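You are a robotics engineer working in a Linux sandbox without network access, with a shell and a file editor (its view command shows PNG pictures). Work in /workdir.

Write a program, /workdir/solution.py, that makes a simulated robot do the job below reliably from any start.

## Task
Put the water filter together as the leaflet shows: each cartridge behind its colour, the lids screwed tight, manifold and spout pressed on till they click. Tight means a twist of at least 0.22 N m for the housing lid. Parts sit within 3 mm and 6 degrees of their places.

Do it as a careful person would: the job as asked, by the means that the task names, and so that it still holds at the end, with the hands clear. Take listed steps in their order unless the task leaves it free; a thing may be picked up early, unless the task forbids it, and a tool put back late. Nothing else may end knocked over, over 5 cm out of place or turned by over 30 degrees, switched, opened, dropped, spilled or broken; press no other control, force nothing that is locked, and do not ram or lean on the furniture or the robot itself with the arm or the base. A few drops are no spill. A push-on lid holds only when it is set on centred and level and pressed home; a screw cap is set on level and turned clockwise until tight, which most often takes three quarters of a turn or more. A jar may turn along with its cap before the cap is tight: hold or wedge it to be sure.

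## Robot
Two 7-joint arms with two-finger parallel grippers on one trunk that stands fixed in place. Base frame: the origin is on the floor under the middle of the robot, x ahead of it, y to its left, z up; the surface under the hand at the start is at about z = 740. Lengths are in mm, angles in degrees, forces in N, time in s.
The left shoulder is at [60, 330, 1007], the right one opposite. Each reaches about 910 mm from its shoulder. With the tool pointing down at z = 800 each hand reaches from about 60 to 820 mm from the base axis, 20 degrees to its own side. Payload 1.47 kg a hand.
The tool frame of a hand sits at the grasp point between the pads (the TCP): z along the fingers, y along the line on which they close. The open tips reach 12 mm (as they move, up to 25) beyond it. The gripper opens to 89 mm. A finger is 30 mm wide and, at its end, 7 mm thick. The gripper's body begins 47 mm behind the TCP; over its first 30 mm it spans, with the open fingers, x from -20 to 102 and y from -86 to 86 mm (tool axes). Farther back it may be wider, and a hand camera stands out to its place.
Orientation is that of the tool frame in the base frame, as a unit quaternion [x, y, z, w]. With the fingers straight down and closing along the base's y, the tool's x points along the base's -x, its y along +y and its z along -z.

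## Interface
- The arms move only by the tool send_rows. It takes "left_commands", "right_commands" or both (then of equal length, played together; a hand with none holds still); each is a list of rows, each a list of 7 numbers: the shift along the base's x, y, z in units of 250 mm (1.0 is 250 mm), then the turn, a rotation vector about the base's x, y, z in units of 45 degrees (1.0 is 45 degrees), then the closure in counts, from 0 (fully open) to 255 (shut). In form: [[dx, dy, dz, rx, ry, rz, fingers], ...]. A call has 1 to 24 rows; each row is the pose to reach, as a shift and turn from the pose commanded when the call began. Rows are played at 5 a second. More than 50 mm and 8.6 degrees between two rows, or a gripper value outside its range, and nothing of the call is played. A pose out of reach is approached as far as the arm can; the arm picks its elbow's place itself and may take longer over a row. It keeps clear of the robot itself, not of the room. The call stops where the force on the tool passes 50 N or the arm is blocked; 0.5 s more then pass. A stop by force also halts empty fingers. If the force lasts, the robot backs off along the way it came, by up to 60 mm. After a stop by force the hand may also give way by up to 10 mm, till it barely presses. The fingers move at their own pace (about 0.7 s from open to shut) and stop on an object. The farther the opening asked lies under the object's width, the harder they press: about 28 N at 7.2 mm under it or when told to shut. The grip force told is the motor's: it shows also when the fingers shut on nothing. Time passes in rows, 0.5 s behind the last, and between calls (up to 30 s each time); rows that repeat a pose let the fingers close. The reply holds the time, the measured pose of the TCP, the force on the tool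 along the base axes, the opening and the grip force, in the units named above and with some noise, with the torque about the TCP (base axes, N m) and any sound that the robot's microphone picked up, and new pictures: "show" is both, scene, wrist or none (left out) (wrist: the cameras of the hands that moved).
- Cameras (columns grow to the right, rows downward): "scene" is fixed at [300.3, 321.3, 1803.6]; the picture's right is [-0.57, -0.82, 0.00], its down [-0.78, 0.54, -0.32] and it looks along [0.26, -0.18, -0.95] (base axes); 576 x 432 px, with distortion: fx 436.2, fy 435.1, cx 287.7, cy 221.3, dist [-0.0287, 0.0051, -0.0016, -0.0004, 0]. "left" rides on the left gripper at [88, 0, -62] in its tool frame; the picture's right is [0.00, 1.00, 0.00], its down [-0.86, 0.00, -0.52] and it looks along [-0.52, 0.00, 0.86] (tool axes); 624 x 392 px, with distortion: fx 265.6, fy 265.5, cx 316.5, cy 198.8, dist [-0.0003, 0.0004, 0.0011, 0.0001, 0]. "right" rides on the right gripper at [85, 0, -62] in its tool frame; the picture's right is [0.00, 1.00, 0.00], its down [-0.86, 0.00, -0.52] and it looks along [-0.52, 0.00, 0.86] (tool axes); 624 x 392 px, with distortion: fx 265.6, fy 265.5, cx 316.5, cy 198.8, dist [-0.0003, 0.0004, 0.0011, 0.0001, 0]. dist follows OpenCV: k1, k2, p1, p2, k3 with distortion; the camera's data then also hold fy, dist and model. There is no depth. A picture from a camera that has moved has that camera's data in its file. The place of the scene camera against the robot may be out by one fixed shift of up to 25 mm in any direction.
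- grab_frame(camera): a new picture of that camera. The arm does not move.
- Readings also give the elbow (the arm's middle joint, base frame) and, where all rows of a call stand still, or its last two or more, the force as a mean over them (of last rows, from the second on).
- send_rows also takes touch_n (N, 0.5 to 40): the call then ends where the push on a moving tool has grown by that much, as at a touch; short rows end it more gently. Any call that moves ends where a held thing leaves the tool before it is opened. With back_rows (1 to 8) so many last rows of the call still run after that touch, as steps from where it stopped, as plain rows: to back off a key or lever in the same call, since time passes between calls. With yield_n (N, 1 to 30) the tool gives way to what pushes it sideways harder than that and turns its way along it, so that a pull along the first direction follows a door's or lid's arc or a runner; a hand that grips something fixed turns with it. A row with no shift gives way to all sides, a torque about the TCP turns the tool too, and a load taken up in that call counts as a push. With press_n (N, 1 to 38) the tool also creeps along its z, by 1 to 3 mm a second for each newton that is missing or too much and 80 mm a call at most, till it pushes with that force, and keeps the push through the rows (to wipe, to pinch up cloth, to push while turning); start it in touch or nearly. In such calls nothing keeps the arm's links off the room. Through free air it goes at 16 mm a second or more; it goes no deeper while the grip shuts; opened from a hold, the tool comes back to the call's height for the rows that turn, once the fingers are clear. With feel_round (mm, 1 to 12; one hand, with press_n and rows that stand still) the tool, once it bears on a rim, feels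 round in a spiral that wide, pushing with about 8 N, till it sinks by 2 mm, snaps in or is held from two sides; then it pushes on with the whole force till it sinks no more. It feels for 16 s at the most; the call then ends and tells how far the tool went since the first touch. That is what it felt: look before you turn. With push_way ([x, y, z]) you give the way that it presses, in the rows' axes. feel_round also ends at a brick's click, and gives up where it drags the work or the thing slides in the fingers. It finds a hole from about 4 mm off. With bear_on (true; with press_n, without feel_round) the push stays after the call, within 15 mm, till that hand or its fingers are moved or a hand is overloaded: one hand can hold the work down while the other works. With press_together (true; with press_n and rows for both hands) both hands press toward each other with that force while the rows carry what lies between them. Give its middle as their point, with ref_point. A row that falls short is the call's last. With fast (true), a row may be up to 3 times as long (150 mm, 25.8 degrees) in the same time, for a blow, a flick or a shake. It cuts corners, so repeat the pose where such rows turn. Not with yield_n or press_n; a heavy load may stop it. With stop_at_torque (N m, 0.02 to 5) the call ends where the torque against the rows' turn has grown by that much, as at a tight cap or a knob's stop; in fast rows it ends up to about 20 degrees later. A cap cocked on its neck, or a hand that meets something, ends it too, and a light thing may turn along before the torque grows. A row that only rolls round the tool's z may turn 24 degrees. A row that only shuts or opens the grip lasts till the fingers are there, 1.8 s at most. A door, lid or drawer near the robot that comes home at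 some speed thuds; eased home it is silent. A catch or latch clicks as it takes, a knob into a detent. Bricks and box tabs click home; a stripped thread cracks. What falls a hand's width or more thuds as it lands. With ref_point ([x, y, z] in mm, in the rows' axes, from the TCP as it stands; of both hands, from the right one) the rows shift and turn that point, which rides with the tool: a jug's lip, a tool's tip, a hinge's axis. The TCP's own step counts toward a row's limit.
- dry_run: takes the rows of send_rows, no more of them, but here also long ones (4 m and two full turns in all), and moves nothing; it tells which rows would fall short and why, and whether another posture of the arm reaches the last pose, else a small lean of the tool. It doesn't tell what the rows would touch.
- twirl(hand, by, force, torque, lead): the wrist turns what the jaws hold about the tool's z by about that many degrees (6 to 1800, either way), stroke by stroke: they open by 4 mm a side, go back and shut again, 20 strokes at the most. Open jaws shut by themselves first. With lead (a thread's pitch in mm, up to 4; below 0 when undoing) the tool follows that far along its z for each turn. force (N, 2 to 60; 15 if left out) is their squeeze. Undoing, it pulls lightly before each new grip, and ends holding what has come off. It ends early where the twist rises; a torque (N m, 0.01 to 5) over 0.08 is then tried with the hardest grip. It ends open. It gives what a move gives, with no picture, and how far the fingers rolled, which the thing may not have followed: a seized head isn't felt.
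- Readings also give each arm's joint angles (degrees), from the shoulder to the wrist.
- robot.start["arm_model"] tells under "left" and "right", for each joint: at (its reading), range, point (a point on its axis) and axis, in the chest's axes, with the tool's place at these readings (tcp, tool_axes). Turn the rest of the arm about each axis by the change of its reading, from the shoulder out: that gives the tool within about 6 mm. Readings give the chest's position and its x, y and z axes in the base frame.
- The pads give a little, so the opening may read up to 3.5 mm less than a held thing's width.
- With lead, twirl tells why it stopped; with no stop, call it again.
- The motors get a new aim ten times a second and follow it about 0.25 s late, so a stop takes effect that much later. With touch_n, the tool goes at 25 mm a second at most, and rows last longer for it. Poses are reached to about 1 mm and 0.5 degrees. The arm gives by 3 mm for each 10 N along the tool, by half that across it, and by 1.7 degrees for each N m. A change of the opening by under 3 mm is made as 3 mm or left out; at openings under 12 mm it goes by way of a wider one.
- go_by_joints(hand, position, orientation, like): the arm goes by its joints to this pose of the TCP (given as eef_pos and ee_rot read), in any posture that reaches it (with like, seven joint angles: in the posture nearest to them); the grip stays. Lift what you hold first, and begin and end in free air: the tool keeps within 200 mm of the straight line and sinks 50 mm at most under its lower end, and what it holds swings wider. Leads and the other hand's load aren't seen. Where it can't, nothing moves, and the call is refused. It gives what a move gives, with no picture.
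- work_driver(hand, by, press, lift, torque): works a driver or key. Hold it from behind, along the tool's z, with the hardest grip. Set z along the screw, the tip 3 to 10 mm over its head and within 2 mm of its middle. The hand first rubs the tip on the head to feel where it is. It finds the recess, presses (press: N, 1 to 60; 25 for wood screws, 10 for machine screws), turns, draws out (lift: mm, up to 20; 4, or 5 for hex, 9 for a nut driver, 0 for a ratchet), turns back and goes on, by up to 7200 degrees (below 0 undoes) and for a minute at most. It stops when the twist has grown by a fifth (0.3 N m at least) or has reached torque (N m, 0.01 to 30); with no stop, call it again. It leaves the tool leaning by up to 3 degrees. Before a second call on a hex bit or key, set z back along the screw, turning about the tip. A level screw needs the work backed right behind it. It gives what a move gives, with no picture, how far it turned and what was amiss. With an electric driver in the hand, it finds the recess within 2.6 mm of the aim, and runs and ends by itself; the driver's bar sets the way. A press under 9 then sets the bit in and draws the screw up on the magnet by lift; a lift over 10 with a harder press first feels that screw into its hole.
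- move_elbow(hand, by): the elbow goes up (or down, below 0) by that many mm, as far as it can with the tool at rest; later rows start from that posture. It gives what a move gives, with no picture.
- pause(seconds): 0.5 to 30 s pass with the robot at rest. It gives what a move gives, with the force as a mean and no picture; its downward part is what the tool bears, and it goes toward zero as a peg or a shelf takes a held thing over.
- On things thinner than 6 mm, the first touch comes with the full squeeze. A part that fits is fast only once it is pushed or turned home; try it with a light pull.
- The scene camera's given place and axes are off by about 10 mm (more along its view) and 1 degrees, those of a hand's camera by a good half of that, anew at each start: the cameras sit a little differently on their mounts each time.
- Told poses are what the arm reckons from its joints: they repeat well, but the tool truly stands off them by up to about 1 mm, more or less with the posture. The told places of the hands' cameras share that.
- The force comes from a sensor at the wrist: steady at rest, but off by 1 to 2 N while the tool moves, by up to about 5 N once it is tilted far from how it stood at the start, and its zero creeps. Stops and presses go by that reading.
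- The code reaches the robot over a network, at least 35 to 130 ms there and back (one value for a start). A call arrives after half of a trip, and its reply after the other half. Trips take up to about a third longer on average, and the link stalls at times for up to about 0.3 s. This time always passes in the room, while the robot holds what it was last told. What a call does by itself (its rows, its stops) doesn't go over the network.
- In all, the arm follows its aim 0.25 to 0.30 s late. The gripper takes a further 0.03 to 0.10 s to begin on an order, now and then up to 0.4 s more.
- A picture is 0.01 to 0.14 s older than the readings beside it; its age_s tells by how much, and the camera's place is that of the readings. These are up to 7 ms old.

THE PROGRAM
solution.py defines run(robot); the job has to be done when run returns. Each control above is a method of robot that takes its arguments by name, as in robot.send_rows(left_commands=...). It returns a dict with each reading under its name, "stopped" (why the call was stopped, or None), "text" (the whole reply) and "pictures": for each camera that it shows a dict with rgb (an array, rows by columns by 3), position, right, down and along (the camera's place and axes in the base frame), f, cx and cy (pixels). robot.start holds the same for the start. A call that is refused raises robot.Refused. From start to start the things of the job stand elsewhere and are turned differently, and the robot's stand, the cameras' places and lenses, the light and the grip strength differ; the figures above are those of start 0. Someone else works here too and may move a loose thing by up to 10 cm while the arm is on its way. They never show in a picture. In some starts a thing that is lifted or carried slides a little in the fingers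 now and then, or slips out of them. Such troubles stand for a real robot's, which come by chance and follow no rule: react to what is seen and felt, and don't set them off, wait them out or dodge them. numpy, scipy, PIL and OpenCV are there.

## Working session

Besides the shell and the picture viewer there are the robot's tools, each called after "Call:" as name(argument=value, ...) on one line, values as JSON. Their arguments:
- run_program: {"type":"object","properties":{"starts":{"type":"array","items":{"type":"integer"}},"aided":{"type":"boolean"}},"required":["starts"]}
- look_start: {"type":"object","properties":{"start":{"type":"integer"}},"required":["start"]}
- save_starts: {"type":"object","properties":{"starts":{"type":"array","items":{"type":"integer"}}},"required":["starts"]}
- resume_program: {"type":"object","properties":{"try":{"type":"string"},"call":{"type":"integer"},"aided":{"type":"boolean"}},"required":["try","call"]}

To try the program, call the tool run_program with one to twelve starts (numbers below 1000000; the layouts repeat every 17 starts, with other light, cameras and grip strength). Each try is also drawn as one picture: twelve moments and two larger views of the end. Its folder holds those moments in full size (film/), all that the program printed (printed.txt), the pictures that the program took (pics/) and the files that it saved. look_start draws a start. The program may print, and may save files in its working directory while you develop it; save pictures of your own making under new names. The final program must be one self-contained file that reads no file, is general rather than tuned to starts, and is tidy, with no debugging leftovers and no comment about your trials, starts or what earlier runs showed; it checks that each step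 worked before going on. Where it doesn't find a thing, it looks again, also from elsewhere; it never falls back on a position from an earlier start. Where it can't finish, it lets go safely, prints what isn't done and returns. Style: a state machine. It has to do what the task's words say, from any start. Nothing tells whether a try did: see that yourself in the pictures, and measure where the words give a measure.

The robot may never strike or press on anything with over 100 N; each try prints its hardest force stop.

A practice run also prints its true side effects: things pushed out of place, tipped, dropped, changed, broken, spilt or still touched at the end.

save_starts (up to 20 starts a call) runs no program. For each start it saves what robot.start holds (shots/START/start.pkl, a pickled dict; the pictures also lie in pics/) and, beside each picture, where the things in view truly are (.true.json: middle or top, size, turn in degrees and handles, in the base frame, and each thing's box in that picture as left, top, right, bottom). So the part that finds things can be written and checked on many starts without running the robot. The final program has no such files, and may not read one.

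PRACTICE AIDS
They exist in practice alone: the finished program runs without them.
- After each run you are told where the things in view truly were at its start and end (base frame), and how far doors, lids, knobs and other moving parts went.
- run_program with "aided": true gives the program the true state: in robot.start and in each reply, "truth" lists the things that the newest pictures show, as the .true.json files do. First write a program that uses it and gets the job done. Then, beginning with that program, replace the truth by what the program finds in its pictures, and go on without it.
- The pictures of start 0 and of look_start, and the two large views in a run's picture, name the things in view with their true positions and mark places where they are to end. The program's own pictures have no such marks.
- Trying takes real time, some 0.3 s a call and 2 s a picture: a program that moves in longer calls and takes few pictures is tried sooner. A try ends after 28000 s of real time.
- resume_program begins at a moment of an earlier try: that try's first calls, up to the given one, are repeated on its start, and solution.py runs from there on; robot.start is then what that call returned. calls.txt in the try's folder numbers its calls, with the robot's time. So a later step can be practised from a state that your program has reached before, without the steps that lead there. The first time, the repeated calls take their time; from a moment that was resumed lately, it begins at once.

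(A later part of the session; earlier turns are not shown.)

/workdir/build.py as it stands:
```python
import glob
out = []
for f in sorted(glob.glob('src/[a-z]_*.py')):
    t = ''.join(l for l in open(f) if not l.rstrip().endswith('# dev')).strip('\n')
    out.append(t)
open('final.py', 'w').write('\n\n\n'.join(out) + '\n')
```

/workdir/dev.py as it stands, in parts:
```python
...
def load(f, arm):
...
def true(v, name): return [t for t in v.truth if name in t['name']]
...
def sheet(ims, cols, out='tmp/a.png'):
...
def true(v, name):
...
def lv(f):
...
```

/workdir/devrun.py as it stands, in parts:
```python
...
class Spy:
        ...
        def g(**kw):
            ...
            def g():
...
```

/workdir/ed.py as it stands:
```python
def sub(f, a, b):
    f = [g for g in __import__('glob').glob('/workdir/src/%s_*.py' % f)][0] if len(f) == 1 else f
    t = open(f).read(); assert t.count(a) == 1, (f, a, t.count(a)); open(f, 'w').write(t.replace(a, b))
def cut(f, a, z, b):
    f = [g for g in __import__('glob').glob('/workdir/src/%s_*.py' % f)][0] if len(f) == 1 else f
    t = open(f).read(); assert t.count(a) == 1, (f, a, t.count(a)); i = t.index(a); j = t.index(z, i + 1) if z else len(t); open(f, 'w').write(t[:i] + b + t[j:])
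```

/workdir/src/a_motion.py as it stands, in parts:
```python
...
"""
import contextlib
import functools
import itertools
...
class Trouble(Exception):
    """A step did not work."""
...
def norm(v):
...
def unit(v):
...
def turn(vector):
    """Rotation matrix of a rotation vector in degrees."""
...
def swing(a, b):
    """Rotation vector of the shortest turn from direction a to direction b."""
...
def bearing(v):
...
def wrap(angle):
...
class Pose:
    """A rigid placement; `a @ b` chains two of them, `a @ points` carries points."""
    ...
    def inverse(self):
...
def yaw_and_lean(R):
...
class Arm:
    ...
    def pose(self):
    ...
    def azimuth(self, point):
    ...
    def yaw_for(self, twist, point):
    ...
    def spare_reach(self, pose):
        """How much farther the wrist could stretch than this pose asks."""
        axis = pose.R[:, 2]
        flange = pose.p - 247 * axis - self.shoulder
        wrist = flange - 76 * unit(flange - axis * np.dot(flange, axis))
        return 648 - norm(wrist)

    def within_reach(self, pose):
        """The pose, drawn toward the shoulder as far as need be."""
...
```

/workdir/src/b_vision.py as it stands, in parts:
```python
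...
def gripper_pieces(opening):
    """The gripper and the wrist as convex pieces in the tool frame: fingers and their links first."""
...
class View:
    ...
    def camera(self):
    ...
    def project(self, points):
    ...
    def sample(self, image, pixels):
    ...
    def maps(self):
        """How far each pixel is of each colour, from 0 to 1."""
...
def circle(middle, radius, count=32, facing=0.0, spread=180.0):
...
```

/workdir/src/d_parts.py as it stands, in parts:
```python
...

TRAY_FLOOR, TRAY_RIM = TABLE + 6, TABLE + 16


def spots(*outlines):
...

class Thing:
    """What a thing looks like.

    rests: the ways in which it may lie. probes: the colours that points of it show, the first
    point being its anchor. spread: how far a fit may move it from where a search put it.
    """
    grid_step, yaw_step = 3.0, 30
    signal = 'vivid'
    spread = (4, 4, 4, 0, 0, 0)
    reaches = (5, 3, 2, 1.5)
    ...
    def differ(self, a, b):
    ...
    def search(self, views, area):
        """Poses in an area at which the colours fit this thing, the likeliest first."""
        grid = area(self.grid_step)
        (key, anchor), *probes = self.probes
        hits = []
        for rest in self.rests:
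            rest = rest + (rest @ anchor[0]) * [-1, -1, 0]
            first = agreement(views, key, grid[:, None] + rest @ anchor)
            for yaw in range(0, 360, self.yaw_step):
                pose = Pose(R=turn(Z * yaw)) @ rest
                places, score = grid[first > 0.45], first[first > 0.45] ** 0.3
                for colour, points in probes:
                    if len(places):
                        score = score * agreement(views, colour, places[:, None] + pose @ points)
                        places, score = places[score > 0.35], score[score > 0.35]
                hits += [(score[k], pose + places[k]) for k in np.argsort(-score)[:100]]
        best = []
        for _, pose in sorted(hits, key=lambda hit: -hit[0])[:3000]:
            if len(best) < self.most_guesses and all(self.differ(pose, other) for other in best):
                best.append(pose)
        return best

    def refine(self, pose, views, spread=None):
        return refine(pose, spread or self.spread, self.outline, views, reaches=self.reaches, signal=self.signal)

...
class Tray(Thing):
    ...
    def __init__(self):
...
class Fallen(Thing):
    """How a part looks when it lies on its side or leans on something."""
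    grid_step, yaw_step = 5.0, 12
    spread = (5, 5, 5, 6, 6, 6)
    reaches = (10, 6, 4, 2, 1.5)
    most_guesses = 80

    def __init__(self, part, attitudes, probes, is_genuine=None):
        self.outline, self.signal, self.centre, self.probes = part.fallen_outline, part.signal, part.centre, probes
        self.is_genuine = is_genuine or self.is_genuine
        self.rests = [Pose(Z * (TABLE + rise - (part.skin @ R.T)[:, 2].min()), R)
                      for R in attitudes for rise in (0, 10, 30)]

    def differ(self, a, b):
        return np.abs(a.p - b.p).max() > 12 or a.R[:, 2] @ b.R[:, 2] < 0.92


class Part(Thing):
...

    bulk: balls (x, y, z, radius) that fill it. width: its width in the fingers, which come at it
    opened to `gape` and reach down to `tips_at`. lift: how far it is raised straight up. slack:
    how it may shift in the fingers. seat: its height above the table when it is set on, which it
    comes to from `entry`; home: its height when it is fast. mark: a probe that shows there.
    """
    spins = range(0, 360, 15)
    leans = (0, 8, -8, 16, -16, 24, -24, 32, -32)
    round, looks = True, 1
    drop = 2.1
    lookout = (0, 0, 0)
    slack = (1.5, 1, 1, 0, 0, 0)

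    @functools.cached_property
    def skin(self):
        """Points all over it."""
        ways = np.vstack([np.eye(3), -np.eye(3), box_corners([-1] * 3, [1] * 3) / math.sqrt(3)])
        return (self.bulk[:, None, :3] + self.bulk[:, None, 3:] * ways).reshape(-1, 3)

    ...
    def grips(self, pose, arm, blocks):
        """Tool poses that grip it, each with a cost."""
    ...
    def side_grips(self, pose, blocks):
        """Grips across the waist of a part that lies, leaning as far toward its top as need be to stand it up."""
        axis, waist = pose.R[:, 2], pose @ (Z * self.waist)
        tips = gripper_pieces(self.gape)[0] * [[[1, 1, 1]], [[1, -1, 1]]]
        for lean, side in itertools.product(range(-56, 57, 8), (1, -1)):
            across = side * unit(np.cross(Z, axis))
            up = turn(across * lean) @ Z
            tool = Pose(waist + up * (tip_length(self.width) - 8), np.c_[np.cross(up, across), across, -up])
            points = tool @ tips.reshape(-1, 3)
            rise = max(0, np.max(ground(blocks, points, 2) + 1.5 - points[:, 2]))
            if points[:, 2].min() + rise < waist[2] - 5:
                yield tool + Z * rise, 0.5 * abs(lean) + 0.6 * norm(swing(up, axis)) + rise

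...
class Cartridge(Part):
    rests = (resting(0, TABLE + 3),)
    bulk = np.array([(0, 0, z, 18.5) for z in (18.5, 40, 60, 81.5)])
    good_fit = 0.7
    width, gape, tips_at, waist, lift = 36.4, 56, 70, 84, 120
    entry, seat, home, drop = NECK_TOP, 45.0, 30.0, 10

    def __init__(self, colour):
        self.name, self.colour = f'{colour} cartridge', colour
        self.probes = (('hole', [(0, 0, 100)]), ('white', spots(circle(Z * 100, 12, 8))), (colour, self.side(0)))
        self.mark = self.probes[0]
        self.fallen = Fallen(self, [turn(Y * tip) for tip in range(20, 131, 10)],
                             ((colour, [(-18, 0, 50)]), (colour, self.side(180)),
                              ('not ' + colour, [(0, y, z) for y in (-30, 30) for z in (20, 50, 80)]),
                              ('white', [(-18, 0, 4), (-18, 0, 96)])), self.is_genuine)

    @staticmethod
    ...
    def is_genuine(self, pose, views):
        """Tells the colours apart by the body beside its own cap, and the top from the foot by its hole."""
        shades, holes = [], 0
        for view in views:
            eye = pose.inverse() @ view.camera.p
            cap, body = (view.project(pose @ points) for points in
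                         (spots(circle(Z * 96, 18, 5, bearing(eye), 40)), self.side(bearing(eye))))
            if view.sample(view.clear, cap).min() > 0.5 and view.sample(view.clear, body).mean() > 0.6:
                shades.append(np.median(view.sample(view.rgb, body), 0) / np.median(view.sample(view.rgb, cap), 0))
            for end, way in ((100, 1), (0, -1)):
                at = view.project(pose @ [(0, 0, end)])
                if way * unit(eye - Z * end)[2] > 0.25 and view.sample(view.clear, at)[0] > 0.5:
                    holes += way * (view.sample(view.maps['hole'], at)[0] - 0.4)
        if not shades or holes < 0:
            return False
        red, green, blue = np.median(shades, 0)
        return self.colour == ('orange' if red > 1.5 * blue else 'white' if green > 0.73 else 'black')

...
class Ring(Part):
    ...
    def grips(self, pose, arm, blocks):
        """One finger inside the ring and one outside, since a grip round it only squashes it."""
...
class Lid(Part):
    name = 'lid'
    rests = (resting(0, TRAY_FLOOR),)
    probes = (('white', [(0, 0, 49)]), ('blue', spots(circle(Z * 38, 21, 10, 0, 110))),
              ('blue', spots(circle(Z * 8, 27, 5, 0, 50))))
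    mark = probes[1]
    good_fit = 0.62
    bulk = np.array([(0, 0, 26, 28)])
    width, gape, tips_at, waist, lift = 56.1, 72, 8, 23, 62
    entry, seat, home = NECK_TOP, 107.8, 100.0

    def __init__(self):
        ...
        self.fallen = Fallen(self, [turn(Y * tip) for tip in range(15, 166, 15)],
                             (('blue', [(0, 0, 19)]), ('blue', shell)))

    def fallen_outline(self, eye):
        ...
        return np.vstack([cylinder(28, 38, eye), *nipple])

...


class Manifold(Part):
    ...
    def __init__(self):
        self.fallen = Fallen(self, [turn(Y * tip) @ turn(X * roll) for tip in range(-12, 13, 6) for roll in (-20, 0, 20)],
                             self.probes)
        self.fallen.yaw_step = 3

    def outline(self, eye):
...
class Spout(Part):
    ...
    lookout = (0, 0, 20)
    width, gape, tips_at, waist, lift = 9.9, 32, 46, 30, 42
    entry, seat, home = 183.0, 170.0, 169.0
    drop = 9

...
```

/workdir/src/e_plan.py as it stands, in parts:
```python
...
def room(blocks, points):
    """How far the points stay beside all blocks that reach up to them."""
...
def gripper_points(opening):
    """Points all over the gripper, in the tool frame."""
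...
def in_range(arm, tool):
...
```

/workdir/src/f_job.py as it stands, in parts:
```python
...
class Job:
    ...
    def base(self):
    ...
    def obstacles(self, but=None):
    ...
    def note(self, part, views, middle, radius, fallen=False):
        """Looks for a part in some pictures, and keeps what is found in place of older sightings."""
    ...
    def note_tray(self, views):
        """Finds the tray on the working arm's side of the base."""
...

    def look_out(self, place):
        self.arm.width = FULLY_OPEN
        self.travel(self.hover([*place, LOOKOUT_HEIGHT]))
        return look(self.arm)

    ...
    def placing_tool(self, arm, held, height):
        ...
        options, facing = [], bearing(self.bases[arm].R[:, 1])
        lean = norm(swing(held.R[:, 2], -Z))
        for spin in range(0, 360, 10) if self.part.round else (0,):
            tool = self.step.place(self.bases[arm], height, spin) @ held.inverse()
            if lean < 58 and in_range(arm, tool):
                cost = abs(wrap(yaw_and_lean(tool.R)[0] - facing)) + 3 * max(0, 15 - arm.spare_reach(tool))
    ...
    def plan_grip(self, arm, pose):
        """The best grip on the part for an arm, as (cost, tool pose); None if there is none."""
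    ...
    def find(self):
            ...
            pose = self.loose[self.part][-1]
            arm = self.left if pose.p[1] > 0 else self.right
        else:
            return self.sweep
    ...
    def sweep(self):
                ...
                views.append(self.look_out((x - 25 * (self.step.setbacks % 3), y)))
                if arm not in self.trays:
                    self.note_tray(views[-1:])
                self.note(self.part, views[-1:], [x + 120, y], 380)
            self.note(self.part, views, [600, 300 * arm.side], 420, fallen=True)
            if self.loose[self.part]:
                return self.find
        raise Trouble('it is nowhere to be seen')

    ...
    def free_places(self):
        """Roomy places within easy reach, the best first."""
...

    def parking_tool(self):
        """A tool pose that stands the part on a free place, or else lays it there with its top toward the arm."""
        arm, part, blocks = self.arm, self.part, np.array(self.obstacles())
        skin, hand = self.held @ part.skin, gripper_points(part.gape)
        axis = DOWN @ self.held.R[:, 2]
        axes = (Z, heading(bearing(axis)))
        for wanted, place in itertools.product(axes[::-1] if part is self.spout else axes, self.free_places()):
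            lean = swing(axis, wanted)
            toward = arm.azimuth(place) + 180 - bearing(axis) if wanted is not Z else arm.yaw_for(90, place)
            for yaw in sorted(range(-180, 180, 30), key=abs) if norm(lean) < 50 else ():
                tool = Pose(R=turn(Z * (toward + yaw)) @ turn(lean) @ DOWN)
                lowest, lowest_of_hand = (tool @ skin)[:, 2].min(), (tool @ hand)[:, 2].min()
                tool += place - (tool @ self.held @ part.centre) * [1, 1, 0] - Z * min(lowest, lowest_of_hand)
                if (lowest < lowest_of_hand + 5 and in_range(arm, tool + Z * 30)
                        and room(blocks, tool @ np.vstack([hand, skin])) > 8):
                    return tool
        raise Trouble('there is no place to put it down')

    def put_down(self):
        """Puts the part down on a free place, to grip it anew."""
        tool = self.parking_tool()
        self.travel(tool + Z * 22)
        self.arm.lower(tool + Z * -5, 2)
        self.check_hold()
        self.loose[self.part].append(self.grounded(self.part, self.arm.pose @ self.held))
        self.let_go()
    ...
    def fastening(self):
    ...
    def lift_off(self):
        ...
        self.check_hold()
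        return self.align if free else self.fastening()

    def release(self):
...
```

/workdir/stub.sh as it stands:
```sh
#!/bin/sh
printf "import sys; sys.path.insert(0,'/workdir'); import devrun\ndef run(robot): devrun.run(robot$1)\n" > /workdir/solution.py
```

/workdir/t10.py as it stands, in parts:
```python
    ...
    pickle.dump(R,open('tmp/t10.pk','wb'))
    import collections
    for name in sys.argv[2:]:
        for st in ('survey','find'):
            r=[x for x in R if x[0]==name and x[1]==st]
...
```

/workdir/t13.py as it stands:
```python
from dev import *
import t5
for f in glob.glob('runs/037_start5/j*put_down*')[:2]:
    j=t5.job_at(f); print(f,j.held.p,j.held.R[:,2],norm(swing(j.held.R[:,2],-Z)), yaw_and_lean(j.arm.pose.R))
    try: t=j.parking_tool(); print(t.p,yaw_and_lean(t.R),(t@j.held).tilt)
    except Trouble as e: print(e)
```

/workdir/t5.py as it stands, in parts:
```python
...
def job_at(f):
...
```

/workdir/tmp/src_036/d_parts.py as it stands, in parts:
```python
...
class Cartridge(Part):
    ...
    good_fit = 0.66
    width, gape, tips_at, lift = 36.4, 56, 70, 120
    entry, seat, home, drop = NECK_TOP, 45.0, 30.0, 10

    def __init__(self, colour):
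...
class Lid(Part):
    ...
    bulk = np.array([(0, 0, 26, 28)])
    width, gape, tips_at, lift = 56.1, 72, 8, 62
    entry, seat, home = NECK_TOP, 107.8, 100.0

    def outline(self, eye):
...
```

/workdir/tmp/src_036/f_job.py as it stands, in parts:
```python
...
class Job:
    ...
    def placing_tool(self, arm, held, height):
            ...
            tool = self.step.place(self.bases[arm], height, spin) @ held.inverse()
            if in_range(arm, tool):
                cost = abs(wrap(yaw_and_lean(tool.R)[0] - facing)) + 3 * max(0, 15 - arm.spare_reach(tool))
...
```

```bash
cd /workdir && python - <<'E'
from ed import *
cut('f',"    def parking_tool(self):","    def put_down(self):",'''    def parking_tool(self):
        """A tool pose that stands the part on a free place, or else lays it there with its top toward the arm."""
        arm, part, blocks = self.arm, self.part, np.array(self.obstacles())
        skin, hand = self.held @ part.skin, gripper_points(part.gape)
        axis = DOWN @ self.held.R[:, 2]
        righting = swing(axis, Z)
        tilt = norm(righting)
        leans = sorted({min(tilt, MOST_LEAN), *range(-MOST_LEAN, MOST_LEAN + 1, 4)},
                       key=lambda lean: abs(tilt - lean) - 90 if abs(tilt - lean) < part.topples else
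                       abs(tilt - lean - 90))
        places = self.free_places()
        for fall, lean in itertools.product((5, 25), leans):
            R = turn(unit(righting) * lean) @ DOWN
            lowest, lowest_of_hand = (skin @ R[2]).min(), (hand @ R[2]).min()
            for place in places if lowest < lowest_of_hand + fall else ():
                stands = abs(tilt - lean) < part.topples
                best_yaw = arm.yaw_for(90, place) if stands else arm.azimuth(place) + 180 - bearing(axis)
                for yaw in sorted(range(-180, 180, 30), key=abs):
                    tool = Pose(R=turn(Z * (best_yaw + yaw)) @ R)
                    tool += place - (tool @ self.held @ part.centre) * [1, 1, 0] - Z * min(lowest, lowest_of_hand)
                    if in_range(arm, tool + Z * 30) and room(blocks, tool @ np.vstack([hand, skin])) > 8:
                        return tool
        raise Trouble('there is no place to put it down')

''')
sub('d',"TRAY_FLOOR, TRAY_RIM = TABLE + 6, TABLE + 16\n","TRAY_FLOOR, TRAY_RIM = TABLE + 6, TABLE + 16\nMOST_LEAN = 56\n")
cut('d','''        axis, waist = pose.R[:, 2], pose @ (Z * self.waist)''',"            across = side * unit",'''        axis = pose.R[:, 2]
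        tips = gripper_pieces(self.gape)[0] * [[[1, 1, 1]], [[1, -1, 1]]]
        for waist, lean, side in itertools.product(self.waists, range(-MOST_LEAN, MOST_LEAN + 1, 8), (1, -1)):
            cost = 0.5 * abs(lean) + abs(waist - self.waists[0])
            waist = pose @ (Z * waist)
''')
sub('d',"yield tool + Z * rise, 0.5 * abs(lean) + 0.6","yield tool + Z * rise, cost + 0.6")
sub('d',"    width, gape, tips_at, waist, lift = 36.4, 56, 70, 84, 120\n","    width, gape, tips_at, lift = 36.4, 56, 70, 120\n    waists, topples = (84, 55, 30, 12), 12\n")
sub('d',"    width, gape, tips_at, waist, lift = 56.1, 72, 8, 23, 62\n","    width, gape, tips_at, lift = 56.1, 72, 8, 62\n    waists, topples = (23,), 47\n")
sub('d',"    width, gape, tips_at, waist, lift = 9.9, 32, 46, 30, 42\n","    width, gape, tips_at, lift = 9.9, 32, 46, 42\n    waists, topples = (30, 60), 0\n")
sub('d',"    round, looks = True, 1\n","    round, looks = True, 1\n    waists, topples = (), 30\n")
sub('f',"""        lean = norm(swing(held.R[:, 2], -Z))
        for spin""","""        lean = norm(swing(held.R[:, 2], -Z))
        if lean > MOST_LEAN + 2 or held.inverse().p[2] < self.part.lowest_grip:
            return None
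        for spin""")
sub('f',"if lean < 58 and in_range(arm, tool):","if in_range(arm, tool):")
sub('d',"    waists, topples = (), 30\n","    waists, topples, lowest_grip = (), 30, -math.inf\n")
sub('d',"    waists, topples = (84, 55, 30, 12), 12\n","    waists, topples, lowest_grip = (84, 55, 30, 12), 12, 75\n")
E
cat >> t13.py <<'E'
j=t5.job_at('runs/037_start16/j0475_pick.pk'); p=j.chosen; print(j.base.inverse()@p.p, j.base.inverse().R@p.R[:,2])
for a in (j.left,j.right):
    t=time.time(); g=j.plan_grip(a,p); print(g and (g[0],p.inverse()@g[1].p,yaw_and_lean(g[1].R)),time.time()-t)
v=lv(sorted(glob.glob('runs/037_start16/v047*_find*'))[0]); 
ims=[np.ascontiguousarray(lv(f).raw[::-1,::-1,::-1]) for f in sorted(glob.glob('runs/037_start16/v04[67]*_find*'))[:2]]; sheet(ims,2)
E
python t13.py
```

```text
runs/037_start5/j0252_put_down.pk [15.5  0.  -4.4] [-0.7  0.   0.8] 139.30126980612968 (6.321426945581551, array([-0.8,  8.2,  0. ]))
[504.9 -20.  779.2] (-58.89715646742788, array([-37.7, -22.7,   0. ])) 95.3012698061297
runs/037_start5/j0176_put_down.pk [-9.5  0.  -6.8] [0.4 0.  0.9] 154.27618479689227 (-175.17552507811257, array([ 0.7, -8. ,  0. ]))
[498.9 -80.2 780. ] (-129.39544693165303, array([ 43.3, -35.5,   0. ])) 98.27618479689225
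[124.6 207.   17.7] [ 0.3 -1.  -0. ]
None 0.031392574310302734
None 0.021897077560424805
```

View /workdir/tmp/a.png

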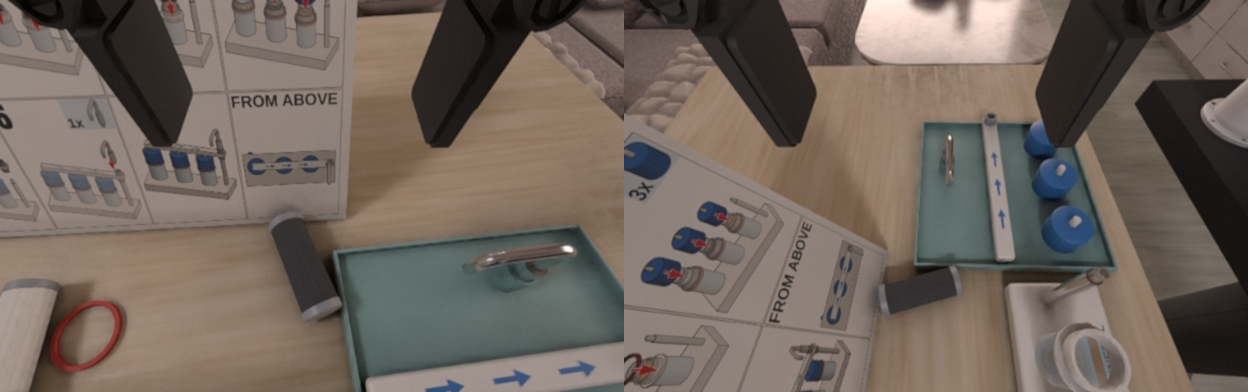

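```bash
cd /workdir && cat > t13.py <<'E'
from dev import *
import t5
j=t5.job_at('runs/037_start16/j0475_pick.pk'); p=j.chosen; j.loose[j.part]=[p]
for gape in (56,50,46):
  j.part.gape=gape
  for a in (j.left,j.right):
    t=time.time(); g=j.plan_grip(a,p); print(gape,g and (g[0],p.inverse()@g[1].p,yaw_and_lean(g[1].R)),time.time()-t)
  B=np.array(j.obstacles(but=p)); G=list(j.part.grips(p,a,B)); print(len(G),sum(in_range(a,t) for t,c in G),sorted([round(room(B,t@gripper_points(gape)),1) for t,c in G if in_range(a,t)])[-5:])
E
python t13.py
```

```text
56 None 0.0372471809387207
56 None 0.02377486228942871
12 6 [-5.5, -5.4, -4.4, 0.0, 0.0]
50 None 0.017727375030517578
50 None 0.012647390365600586
0 0 []
46 None 0.01769542694091797
46 None 0.012798309326171875
2 0 []
```

```bash
cd /workdir && ls shots | head -30 | tr '\n' ' '; python - <<'E'
import json,glob,numpy as np
from src.a_motion import *
for s in range(17):
    T={}
    for f in glob.glob(f'shots/{s}/**/*.true.json',recursive=True):
        d=json.load(open(f)); d=d if isinstance(d,list) else d.get('things',d)
        for t in d: T[t['name']]=t
    if s==0: print(list(T)); print([t for n,t in T.items() if 'leaf' in n or 'card' in n])
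    b=[t for n,t in T.items() if 'base' in n or 'filter' in n][0]; B=Pose([*b['centre'][:2],740],turn(Z*b['yaw'])).inverse()
    print(s,[(n[:9],(B@t['centre']).round().tolist(),round(wrap(t['yaw']-b['yaw']))) for n,t in T.items() if 'leaf' in n or 'tray' in n or 'instr' in n])
E
```

```text
0 1 10 11 12 13 14 15 16 2 3 4 5 6 7 8 9 ['water filter base', 'sediment cartridge', 'sealing ring', 'carbon cartridge', 'mineral cartridge', 'housing lid', 'pipe manifold', 'swivel spout', 'filter lid tray', 'water filter leaflet']
[{'name': 'water filter leaflet', 'centre': [892.0, 156.0, 873.0], 'size': [420.0, 193.0, 265.0], 'yaw': -90.0, 'tilt': 0, 'foot_top_z': [740.0, 1005.0], 'box': [170, 283, 376, 390]}]
0 [('filter li', [313.0, 71.0, 18.0], 2), ('water fil', [-12.0, 317.0, 133.0], 2)]
1 [('filter li', [304.0, -52.0, 18.0], -6)]
2 [('filter li', [314.0, 41.0, 18.0], 1), ('cartridge', [-306.0, 31.0, 8.0], 1), ('water fil', [-23.0, 299.0, 133.0], 4)]
3 [('cartridge', [-301.0, -8.0, 8.0], 4), ('filter li', [323.0, 33.0, 18.0], 5)]
4 [('cartridge', [-304.0, -43.0, 8.0], 6), ('filter li', [310.0, 43.0, 18.0], 6)]
5 [('filter li', [301.0, 18.0, 18.0], -2), ('cartridge', [-319.0, 39.0, 8.0], -2)]
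6 [('filter li', [307.0, 38.0, 18.0], 1), ('cartridge', [-313.0, 28.0, 8.0], 1), ('water fil', [-35.0, 316.0, 133.0], 0)]
7 [('filter li', [298.0, 14.0, 18.0], 1)]
8 [('filter li', [306.0, 58.0, 18.0], 8)]
9 [('cartridge', [-299.0, 47.0, 8.0], 1), ('filter li', [320.0, 38.0, 18.0], -4), ('water fil', [-3.0, 313.0, 133.0], -4)]
10 [('cartridge', [-303.0, 20.0, 8.0], -2), ('filter li', [307.0, -22.0, 18.0], -5), ('water fil', [33.0, 270.0, 133.0], 0)]
11 [('water fil', [-43.0, 295.0, 133.0], 10), ('cartridge', [-311.0, 1.0, 8.0], 7), ('filter li', [309.0, 67.0, 18.0], 7)]
12 [('filter li', [311.0, 16.0, 18.0], 0)]
13 [('filter li', [316.0, 8.0, 18.0], 3)]
14 [('cartridge', [-300.0, 19.0, 8.0], -2), ('filter li', [321.0, -19.0, 18.0], -7)]
15 [('cartridge', [-314.0, 8.0, 8.0], 3), ('filter li', [305.0, 40.0, 18.0], 3)]
16 [('filter li', [302.0, 31.0, 18.0], -2), ('cartridge', [-298.0, 38.0, 8.0], 0)]
```

```bash
cd /workdir && python - <<'E'
from ed import *
sub('f',"""        self.arm.width = FULLY_OPEN
        views = []
        for twist in (30, 120""","""        self.use(self.nearest_arm(point))
        self.arm.width = FULLY_OPEN
        views = []
        for twist in (30, 120""")
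sub('f',"""            arm = self.left if pose.p[1] > 0 else self.right
""","""            arm = self.nearest_arm(pose.p)
""")
sub('f',"""    def look_out(self, place):""","""    def nearest_arm(self, point):
        return self.left if point[1] > 0 else self.right

    def look_out(self, place):""")
sub('f',"""                if arm not in self.trays:
                    self.note_tray(views[-1:])
                self.note(self.part, views[-1:], [x + 120, y], 380)
""","""                self.note(self.part, views[-1:], [x + 120, y], 380)
            self.note_tray(views)
""")
sub('f',"""        raise Trouble('it is nowhere to be seen')""","""        self.step.setbacks += 3
        raise Trouble('it is nowhere to be seen')""")
sub('d',"""    def __init__(self, part, attitudes, probes, is_genuine=None):
        self.outline, self.signal, self.centre, self.probes = part.fallen_outline, part.signal, part.centre, probes
        self.is_genuine = is_genuine or self.is_genuine
""","""    def __init__(self, part, attitudes, probes, **traits):
        self.outline, self.signal, self.centre, self.probes = part.fallen_outline, part.signal, part.centre, probes
        vars(self).update(traits)
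""")
sub('d',"""(-18, 0, 96)])), self.is_genuine)""","""(-18, 0, 96)])),
                             is_genuine=self.is_genuine, good_fit=0.62)""")
sub('d',"""        self.fallen = Fallen(self, [turn(Y * tip) @ turn(X * roll) for tip in range(-12, 13, 6) for roll in (-20, 0, 20)],
                             self.probes)
        self.fallen.yaw_step = 3
""","""        attitudes = [turn(Y * tip) @ turn(X * roll) for tip in range(-12, 13, 6) for roll in (-20, 0, 20)]
        self.fallen = Fallen(self, attitudes, self.probes, yaw_step=3)
""")
E
time python t9.py '037_*' 2>&1 | cut -c1-230
```

```text
037_start0/j0055_seek.pk housing lid [([535.0, 32.0, 798.0], 90)] 1+3s 80 guess err [8, 8, 25, 9, 4, 8, 24, 22, 16, 27, 22, 28]
     [(0.74, 1, 90, 1), (0.72, 2, 90, 1), (0.65, 15, 90, 1), (0.52, 24, 120, 1), (0.49, 5, 78, 1), (0.49, 17, 118, 1), (0.48, 27, 78, 1)]
037_start1/j0212_seek.pk spout [([555.0, -184.0, 763.0], 73)] 9+4s 80 guess err [264, 268, 259, 276, 255, 265, 256, 244, 281, 264, 277, 264]
     [(0.59, 2, 71, 1), (0.49, 276, 71, 0), (0.47, 291, 94, 1), (0.46, 284, 75, 0), (0.45, 287, 81, 0), (0.45, 0, 93, 1), (0.45, 284, 77, 1)]
037_start11/j0055_seek.pk sediment [([552.0, 372.0, 764.0], 90)] 11+4s 80 guess err [413, 379, 395, 8, 13, 9, 358, 6, 5, 345, 13, 5]
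     [(0.97, 1, 90, 1), (0.97, 1, 91, 1), (0.97, 1, 90, 1), (0.97, 1, 90, 1), (0.85, 1, 89, 0), (0.85, 1, 89, 0), (0.7, 1, 92, 0)]
037_start11/j0490_seek.pk mineral [] 0+0s 0 guess err []
     []
037_start12/j0186_seek.pk spout [([598.0, -148.0, 754.0], 93)] 6+4s 80 guess err [4, 7, 4, 322, 312, 284, 14, 310, 340, 331, 323, 336]
     [(0.65, 1, 94, 1), (0.64, 1, 93, 1), (0.64, 1, 91, 1), (0.62, 2, 95, 1), (0.6, 3, 96, 1), (0.53, 9, 105, 1), (0.51, 11, 111, 1)]
037_start16/j0053_seek.pk sediment [([583.0, 239.0, 767.0], 100)] 7+3s 80 guess err [206, 239, 239, 240, 262, 272, 262, 239, 199, 220, 247, 183]
     [(0.96, 1, 101, 1), (0.95, 1, 101, 1), (0.95, 1, 101, 1), (0.95, 1, 101, 1), (0.95, 1, 100, 1), (0.95, 1, 100, 1), (0.93, 1, 100, 1)]
037_start16/j0445_seek.pk carbon [([656.0, -27.0, 758.0], 90)] 5+3s 80 guess err [554, 562, 535, 517, 526, 536, 555, 539, 563, 522, 533, 536]
     [(0.35, 532, 123, 0), (0.31, 515, 128, 0), (0.3, 562, 21, 1), (0.28, 491, 128, 0), (0.27, 488, 42, 0), (0.26, 549, 73, 1), (0.26, 483, 34, 0)]
037_start4/j0052_seek.pk housing lid [([541.0, -118.0, 781.0], 26)] 1+3s 80 guess err [152, 153, 236, 146, 149, 149, 148, 139, 15, 142, 145, 20]
     [(0.99, 149, 0, 1), (0.99, 151, 179, 1), (0.98, 149, 1, 1), (0.97, 149, 2, 1), (0.96, 150, 177, 1), (0.89, 1, 26, 1), (0.88, 1, 26, 1)]
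037_start4/j0125_seek.pk housing lid [([528.0, -116.0, 780.0], 24), ([511.0, -255.0, 774.0], 90)] 1+3s 80 guess err [14, 16, 20, 7, 19, 20, 6, 13, 22, 15, 20, 17]
     [(0.91, 2, 91, 1), (0.87, 2, 23, 1), (0.87, 17, 159, 1), (0.86, 16, 88, 1), (0.85, 16, 157, 1), (0.85, 16, 156, 1), (0.84, 2, 23, 1)]
037_start4/j0213_seek.pk housing lid [([466.0, -92.0, 768.0], 90)] 2+3s 80 guess err [24, 15, 17, 16, 7, 15, 22, 20, 6, 17, 14, 16]
     [(0.87, 14, 91, 1), (0.85, 2, 89, 1), (0.85, 14, 90, 1), (0.73, 15, 90, 1), (0.48, 11, 147, 1), (0.47, 17, 165, 1), (0.44, 19, 22, 1)]
037_start5/j0057_seek.pk housing lid [([453.0, 240.0, 764.0], 147)] 1+2s 60 guess err [16, 14, 11, 14, 20, 6, 8, 13, 12, 5, 6, 9]
     [(0.99, 2, 147, 1), (0.99, 2, 146, 1), (0.99, 2, 147, 1), (0.98, 2, 146, 1), (0.89, 15, 34, 1), (0.87, 15, 34, 1), (0.85, 15, 33, 1)]
037_start5/j0144_seek.pk housing lid [([453.0, 240.0, 764.0], 147), ([525.0, -119.0, 774.0], 90)] 1+3s 80 guess err [16, 14, 11, 15, 18, 13, 12, 8, 20, 11, 16, 13]
     [(0.96, 2, 90, 1), (0.95, 17, 90, 1), (0.95, 2, 146, 1), (0.94, 2, 146, 1), (0.93, 17, 88, 1), (0.92, 2, 147, 1), (0.92, 2, 145, 1)]
037_start5/j0220_seek.pk housing lid [([454.0, 237.0, 764.0], 147), ([577.0, -21.0, 777.0], 83)] 1+3s 80 guess err [16, 18, 15, 16, 13, 12, 15, 13, 19, 15, 12, 15]
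     [(0.94, 4, 145, 1), (0.94, 4, 145, 1), (0.93, 4, 147, 1), (0.91, 3, 147, 1), (0.87, 16, 35, 1), (0.87, 5, 143, 1), (0.86, 17, 33, 1)]
037_start6/j0177_seek.pk spout [] 10+4s 80 guess err [-1, -1, -1, -1, -1, -1, -1, -1, -1, -1, -1, -1]
     [(0.54, -1, 73, 1), (0.4, -1, 105, 0), (0.39, -1, 74, 1), (0.38, -1, 71, 0), (0.36, -1, 74, 0), (0.36, -1, 72, 0), (0.35, -1, 71, 0)]
real	1m40.909s
user	1m40.917s
sys	0m0.112s
```

```bash
cd /workdir && python - <<'E'
from ed import *
sub('d',"""class Thing:
""",'''def right_way_up(pose, views, colour, height, mirrored, least_rise):
    """Whether a colour shows at a height on a thing's axis rather than at the like point of its other end."""
    votes = 0
    for view, (z, way) in itertools.product(views, ((height, 1), (mirrored, -1))):
        at = view.project(pose @ [Z * z])
        if way * unit(pose.inverse() @ view.camera.p - Z * z)[2] > least_rise and view.sample(view.clear, at)[0] > 0.5:
            votes += way * (view.sample(view.maps[colour], at)[0] - 0.4)
    return votes >= 0


class Thing:
''')
cut('d',"        shades, holes = [], 0","        red, green, blue",'''        shades = []
        for view in views:
            facing = bearing(pose.inverse() @ view.camera.p)
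            cap, body = (view.project(pose @ points) for points in
                         (spots(circle(Z * 96, 18, 5, facing, 40)), self.side(facing)))
            if view.sample(view.clear, cap).min() > 0.5 and view.sample(view.clear, body).mean() > 0.6:
                shades.append(np.median(view.sample(view.rgb, body), 0) / np.median(view.sample(view.rgb, cap), 0))
        if not shades or not right_way_up(pose, views, 'hole', 100, 0, 0.25):
            return False
''')
sub('d',"""                             (('blue', [(0, 0, 19)]), ('blue', shell)))
""","""                             (('blue', [(0, 0, 19)]), ('blue', shell)),
                             is_genuine=lambda pose, views: right_way_up(pose, views, 'white', 48, -10, -0.2))
""")
cut('d',"        best = []\n","    def refine(self","""        best, crowd = [], collections.Counter()
        for _, pose in sorted(hits, key=lambda hit: -hit[0]):
            cell = tuple((pose @ self.centre)[:2] // 60)
            if crowd[cell] < 10 and all(self.differ(pose, other) for other in best):
                best.append(pose)
                crowd[cell] += 1
            if len(best) == self.most_guesses:
                break
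        return best

""")
sub('d',"most_guesses = 80","most_guesses = 150")
sub('a',"import contextlib\n","import collections\nimport contextlib\n")
E
time python t9.py '037_*' 2>&1 | cut -c1-230 | sed 's/guess err.*//'
```

```text
037_start0/j0055_seek.pk housing lid [([535.0, 32.0, 798.0], 90)] 1+2s 60 
     [(0.5, 45, 106, 1), (0.49, 5, 78, 1), (0.49, 136, 132, 0), (0.47, 7, 76, 0), (0.47, 14, 131, 1), (0.47, 141, 73, 1), (0.46, 135, 28, 0)]
037_start1/j0212_seek.pk spout [([555.0, -184.0, 763.0], 73)] 8+6s 150 
     [(0.59, 2, 71, 1), (0.47, 291, 94, 1), (0.46, 284, 75, 0), (0.45, 214, 92, 1), (0.45, 0, 93, 1), (0.45, 284, 77, 1), (0.45, 261, 94, 1)]
037_start11/j0055_seek.pk sediment [([552.0, 372.0, 764.0], 90)] 10+6s 150 
     [(0.97, 1, 90, 1), (0.97, 1, 91, 1), (0.97, 1, 90, 1), (0.85, 1, 89, 0), (0.7, 1, 92, 0), (0.67, 6, 92, 1), (0.63, 6, 88, 0)]
037_start11/j0490_seek.pk mineral [] 0+0s 0 
     []
037_start12/j0186_seek.pk spout [([598.0, -148.0, 754.0], 93)] 6+4s 91 
     [(0.65, 1, 94, 1), (0.64, 1, 93, 1), (0.64, 1, 91, 1), (0.62, 2, 95, 1), (0.6, 3, 96, 1), (0.53, 9, 105, 1), (0.51, 11, 111, 1)]
037_start16/j0053_seek.pk sediment [([583.0, 239.0, 767.0], 100)] 8+6s 150 
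     [(0.96, 1, 101, 1), (0.95, 1, 101, 1), (0.95, 1, 101, 1), (0.95, 1, 101, 1), (0.95, 1, 100, 1), (0.95, 1, 100, 1), (0.93, 1, 100, 1)]
037_start16/j0445_seek.pk carbon [([656.0, -27.0, 758.0], 90)] 5+5s 123 
     [(0.88, 3, 90, 1), (0.82, 2, 89, 0), (0.73, 2, 89, 0), (0.57, 5, 85, 1), (0.55, 9, 92, 0), (0.51, 17, 88, 0), (0.48, 487, 52, 0)]
037_start4/j0052_seek.pk housing lid [([541.0, -118.0, 781.0], 26)] 2+3s 77 
     [(0.99, 149, 0, 1), (0.98, 149, 1, 1), (0.97, 149, 2, 1), (0.93, 1, 25, 1), (0.92, 1, 25, 1), (0.89, 1, 26, 1), (0.88, 1, 26, 1)]
037_start4/j0125_seek.pk housing lid [([528.0, -116.0, 780.0], 24), ([511.0, -255.0, 774.0], 90)] 1+3s 71 
     [(0.87, 2, 23, 1), (0.85, 16, 157, 0), (0.79, 2, 22, 1), (0.68, 16, 149, 0), (0.48, 13, 131, 1), (0.45, 17, 159, 0), (0.44, 15, 31, 0)]
037_start4/j0213_seek.pk housing lid [([466.0, -92.0, 768.0], 90)] 2+4s 105 
     [(0.85, 2, 89, 1), (0.85, 14, 90, 0), (0.4, 8, 118, 1), (0.4, 16, 72, 0), (0.39, 18, 41, 0), (0.38, 38, 56, 0), (0.38, 334, 167, 1)]
037_start5/j0057_seek.pk housing lid [([453.0, 240.0, 764.0], 147)] 1+2s 60 
     [(0.87, 15, 34, 0), (0.85, 15, 33, 0), (0.84, 15, 35, 0), (0.4, 8, 114, 1), (0.38, 9, 114, 1), (0.37, 11, 73, 1), (0.37, 11, 40, 0)]
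037_start5/j0144_seek.pk housing lid [([453.0, 240.0, 764.0], 147), ([525.0, -119.0, 774.0], 90)] 2+4s 94 
     [(0.96, 2, 90, 1), (0.96, 2, 90, 1), (0.95, 17, 90, 0), (0.94, 2, 146, 1), (0.93, 17, 88, 0), (0.82, 14, 32, 0), (0.72, 2, 91, 1)]
037_start5/j0220_seek.pk housing lid [([454.0, 237.0, 764.0], 147), ([577.0, -21.0, 777.0], 83)] 1+3s 73 
     [(0.86, 17, 33, 0), (0.78, 1, 81, 1), (0.74, 14, 99, 0), (0.72, 1, 81, 1), (0.72, 14, 99, 0), (0.71, 15, 33, 0), (0.63, 16, 28, 0)]
037_start6/j0177_seek.pk spout [] 9+6s 127 
     [(0.54, -1, 73, 1), (0.45, -1, 90, 1), (0.41, -1, 88, 0), (0.4, -1, 105, 0), (0.39, -1, 74, 1), (0.38, -1, 71, 0), (0.37, -1, 68, 0)]
real	1m51.823s
user	1m51.834s
sys	0m0.120s
```

```bash
cd /workdir && python - <<'E'
from ed import *
sub('d',"if crowd[cell] < 10 and","if crowd[cell] < self.most_alike and")
sub('d',"    most_guesses = 8\n","    most_guesses, most_alike = 8, 12\n")
sub('d',"""(('blue', [(0, 0, 19)]), ('blue', shell)),
""","""(('blue', [(0, 0, 19)]), ('blue', shell)), most_alike=60,
""")
E
time python t9.py '037_*' hous 2>&1 | cut -c1-230 | sed 's/guess err.*//'; ./stub.sh ", drop='mix', goon=True"; sed -i "s/^    if drop == 'mix': .*/    if drop == 'mix': skip, drop = [((3,4,5,6,7,8,9,10),(0,1,2)), ((0,1,2,3,4,5,9,10),(6,7,8)), ((0,1,2,3,4,5),(9,10,)), ((6,7,8,9,10),(3,4,5)), ((0,1,2,3,4,5),(10,))][int(rng.integers(5))]/" devrun.py; grep -n "drop == 'mix'" devrun.py
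```

```text
037_start0/j0055_seek.pk housing lid [([535.0, 32.0, 798.0], 90)] 1+6s 150 
     [(0.74, 1, 90, 0), (0.72, 2, 90, 0), (0.65, 15, 90, 1), (0.52, 24, 120, 0), (0.5, 45, 106, 1), (0.5, 39, 82, 1), (0.49, 5, 78, 1)]
037_start4/j0052_seek.pk housing lid [([541.0, -118.0, 781.0], 26)] 1+6s 150 
     [(0.99, 149, 0, 1), (0.99, 151, 179, 0), (0.98, 149, 1, 1), (0.97, 149, 2, 1), (0.96, 150, 177, 0), (0.96, 151, 177, 0), (0.96, 1, 25, 1)]
037_start4/j0125_seek.pk housing lid [([528.0, -116.0, 780.0], 24), ([511.0, -255.0, 774.0], 90)] 1+6s 150 
     [(0.91, 2, 91, 1), (0.91, 15, 89, 0), (0.9, 2, 90, 1), (0.88, 15, 90, 0), (0.88, 1, 23, 1), (0.88, 1, 24, 1), (0.87, 2, 23, 1)]
037_start4/j0213_seek.pk housing lid [([466.0, -92.0, 768.0], 90)] 2+6s 150 
     [(0.87, 14, 91, 0), (0.85, 2, 89, 1), (0.85, 14, 90, 0), (0.73, 15, 90, 0), (0.48, 11, 147, 1), (0.47, 17, 165, 1), (0.44, 19, 22, 0)]
037_start5/j0057_seek.pk housing lid [([453.0, 240.0, 764.0], 147)] 1+6s 150 
     [(0.99, 2, 147, 1), (0.99, 2, 146, 1), (0.99, 2, 147, 1), (0.98, 2, 146, 1), (0.98, 2, 147, 1), (0.95, 2, 146, 1), (0.89, 15, 34, 0)]
037_start5/j0144_seek.pk housing lid [([453.0, 240.0, 764.0], 147), ([525.0, -119.0, 774.0], 90)] 1+6s 150 
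     [(0.98, 3, 88, 1), (0.97, 2, 91, 1), (0.96, 2, 90, 1), (0.95, 17, 90, 0), (0.95, 17, 90, 0), (0.95, 17, 88, 0), (0.95, 2, 146, 1)]
037_start5/j0220_seek.pk housing lid [([454.0, 237.0, 764.0], 147), ([577.0, -21.0, 777.0], 83)] 1+6s 150 
     [(0.94, 4, 145, 1), (0.94, 4, 145, 1), (0.94, 3, 144, 1), (0.93, 4, 147, 1), (0.93, 4, 146, 1), (0.91, 3, 147, 1), (0.88, 3, 149, 0)]
52:    if drop == 'mix': skip, drop = [((3,4,5,6,7,8,9,10),(0,1,2)), ((0,1,2,3,4,5,9,10),(6,7,8)), ((0,1,2,3,4,5),(9,10,)), ((6,7,8,9,10),(3,4,5)), ((0,1,2,3,4,5),(10,))][int(rng.integers(5))]
real	0m52.282s
user	0m52.345s
sys	0m0.091s
```

```bash
cd /workdir && python - <<'E'
from ed import *
sub('f',"""        return self.align if free else self.fastening()
""","""        if not free:
            return self.fastening()
        return self.align if self.misses < 5 or self.part is self.spout else self.put_down
""")
E
python build.py && python -m pyflakes final.py
```

```text
python3.13: No module named pyflakes
```

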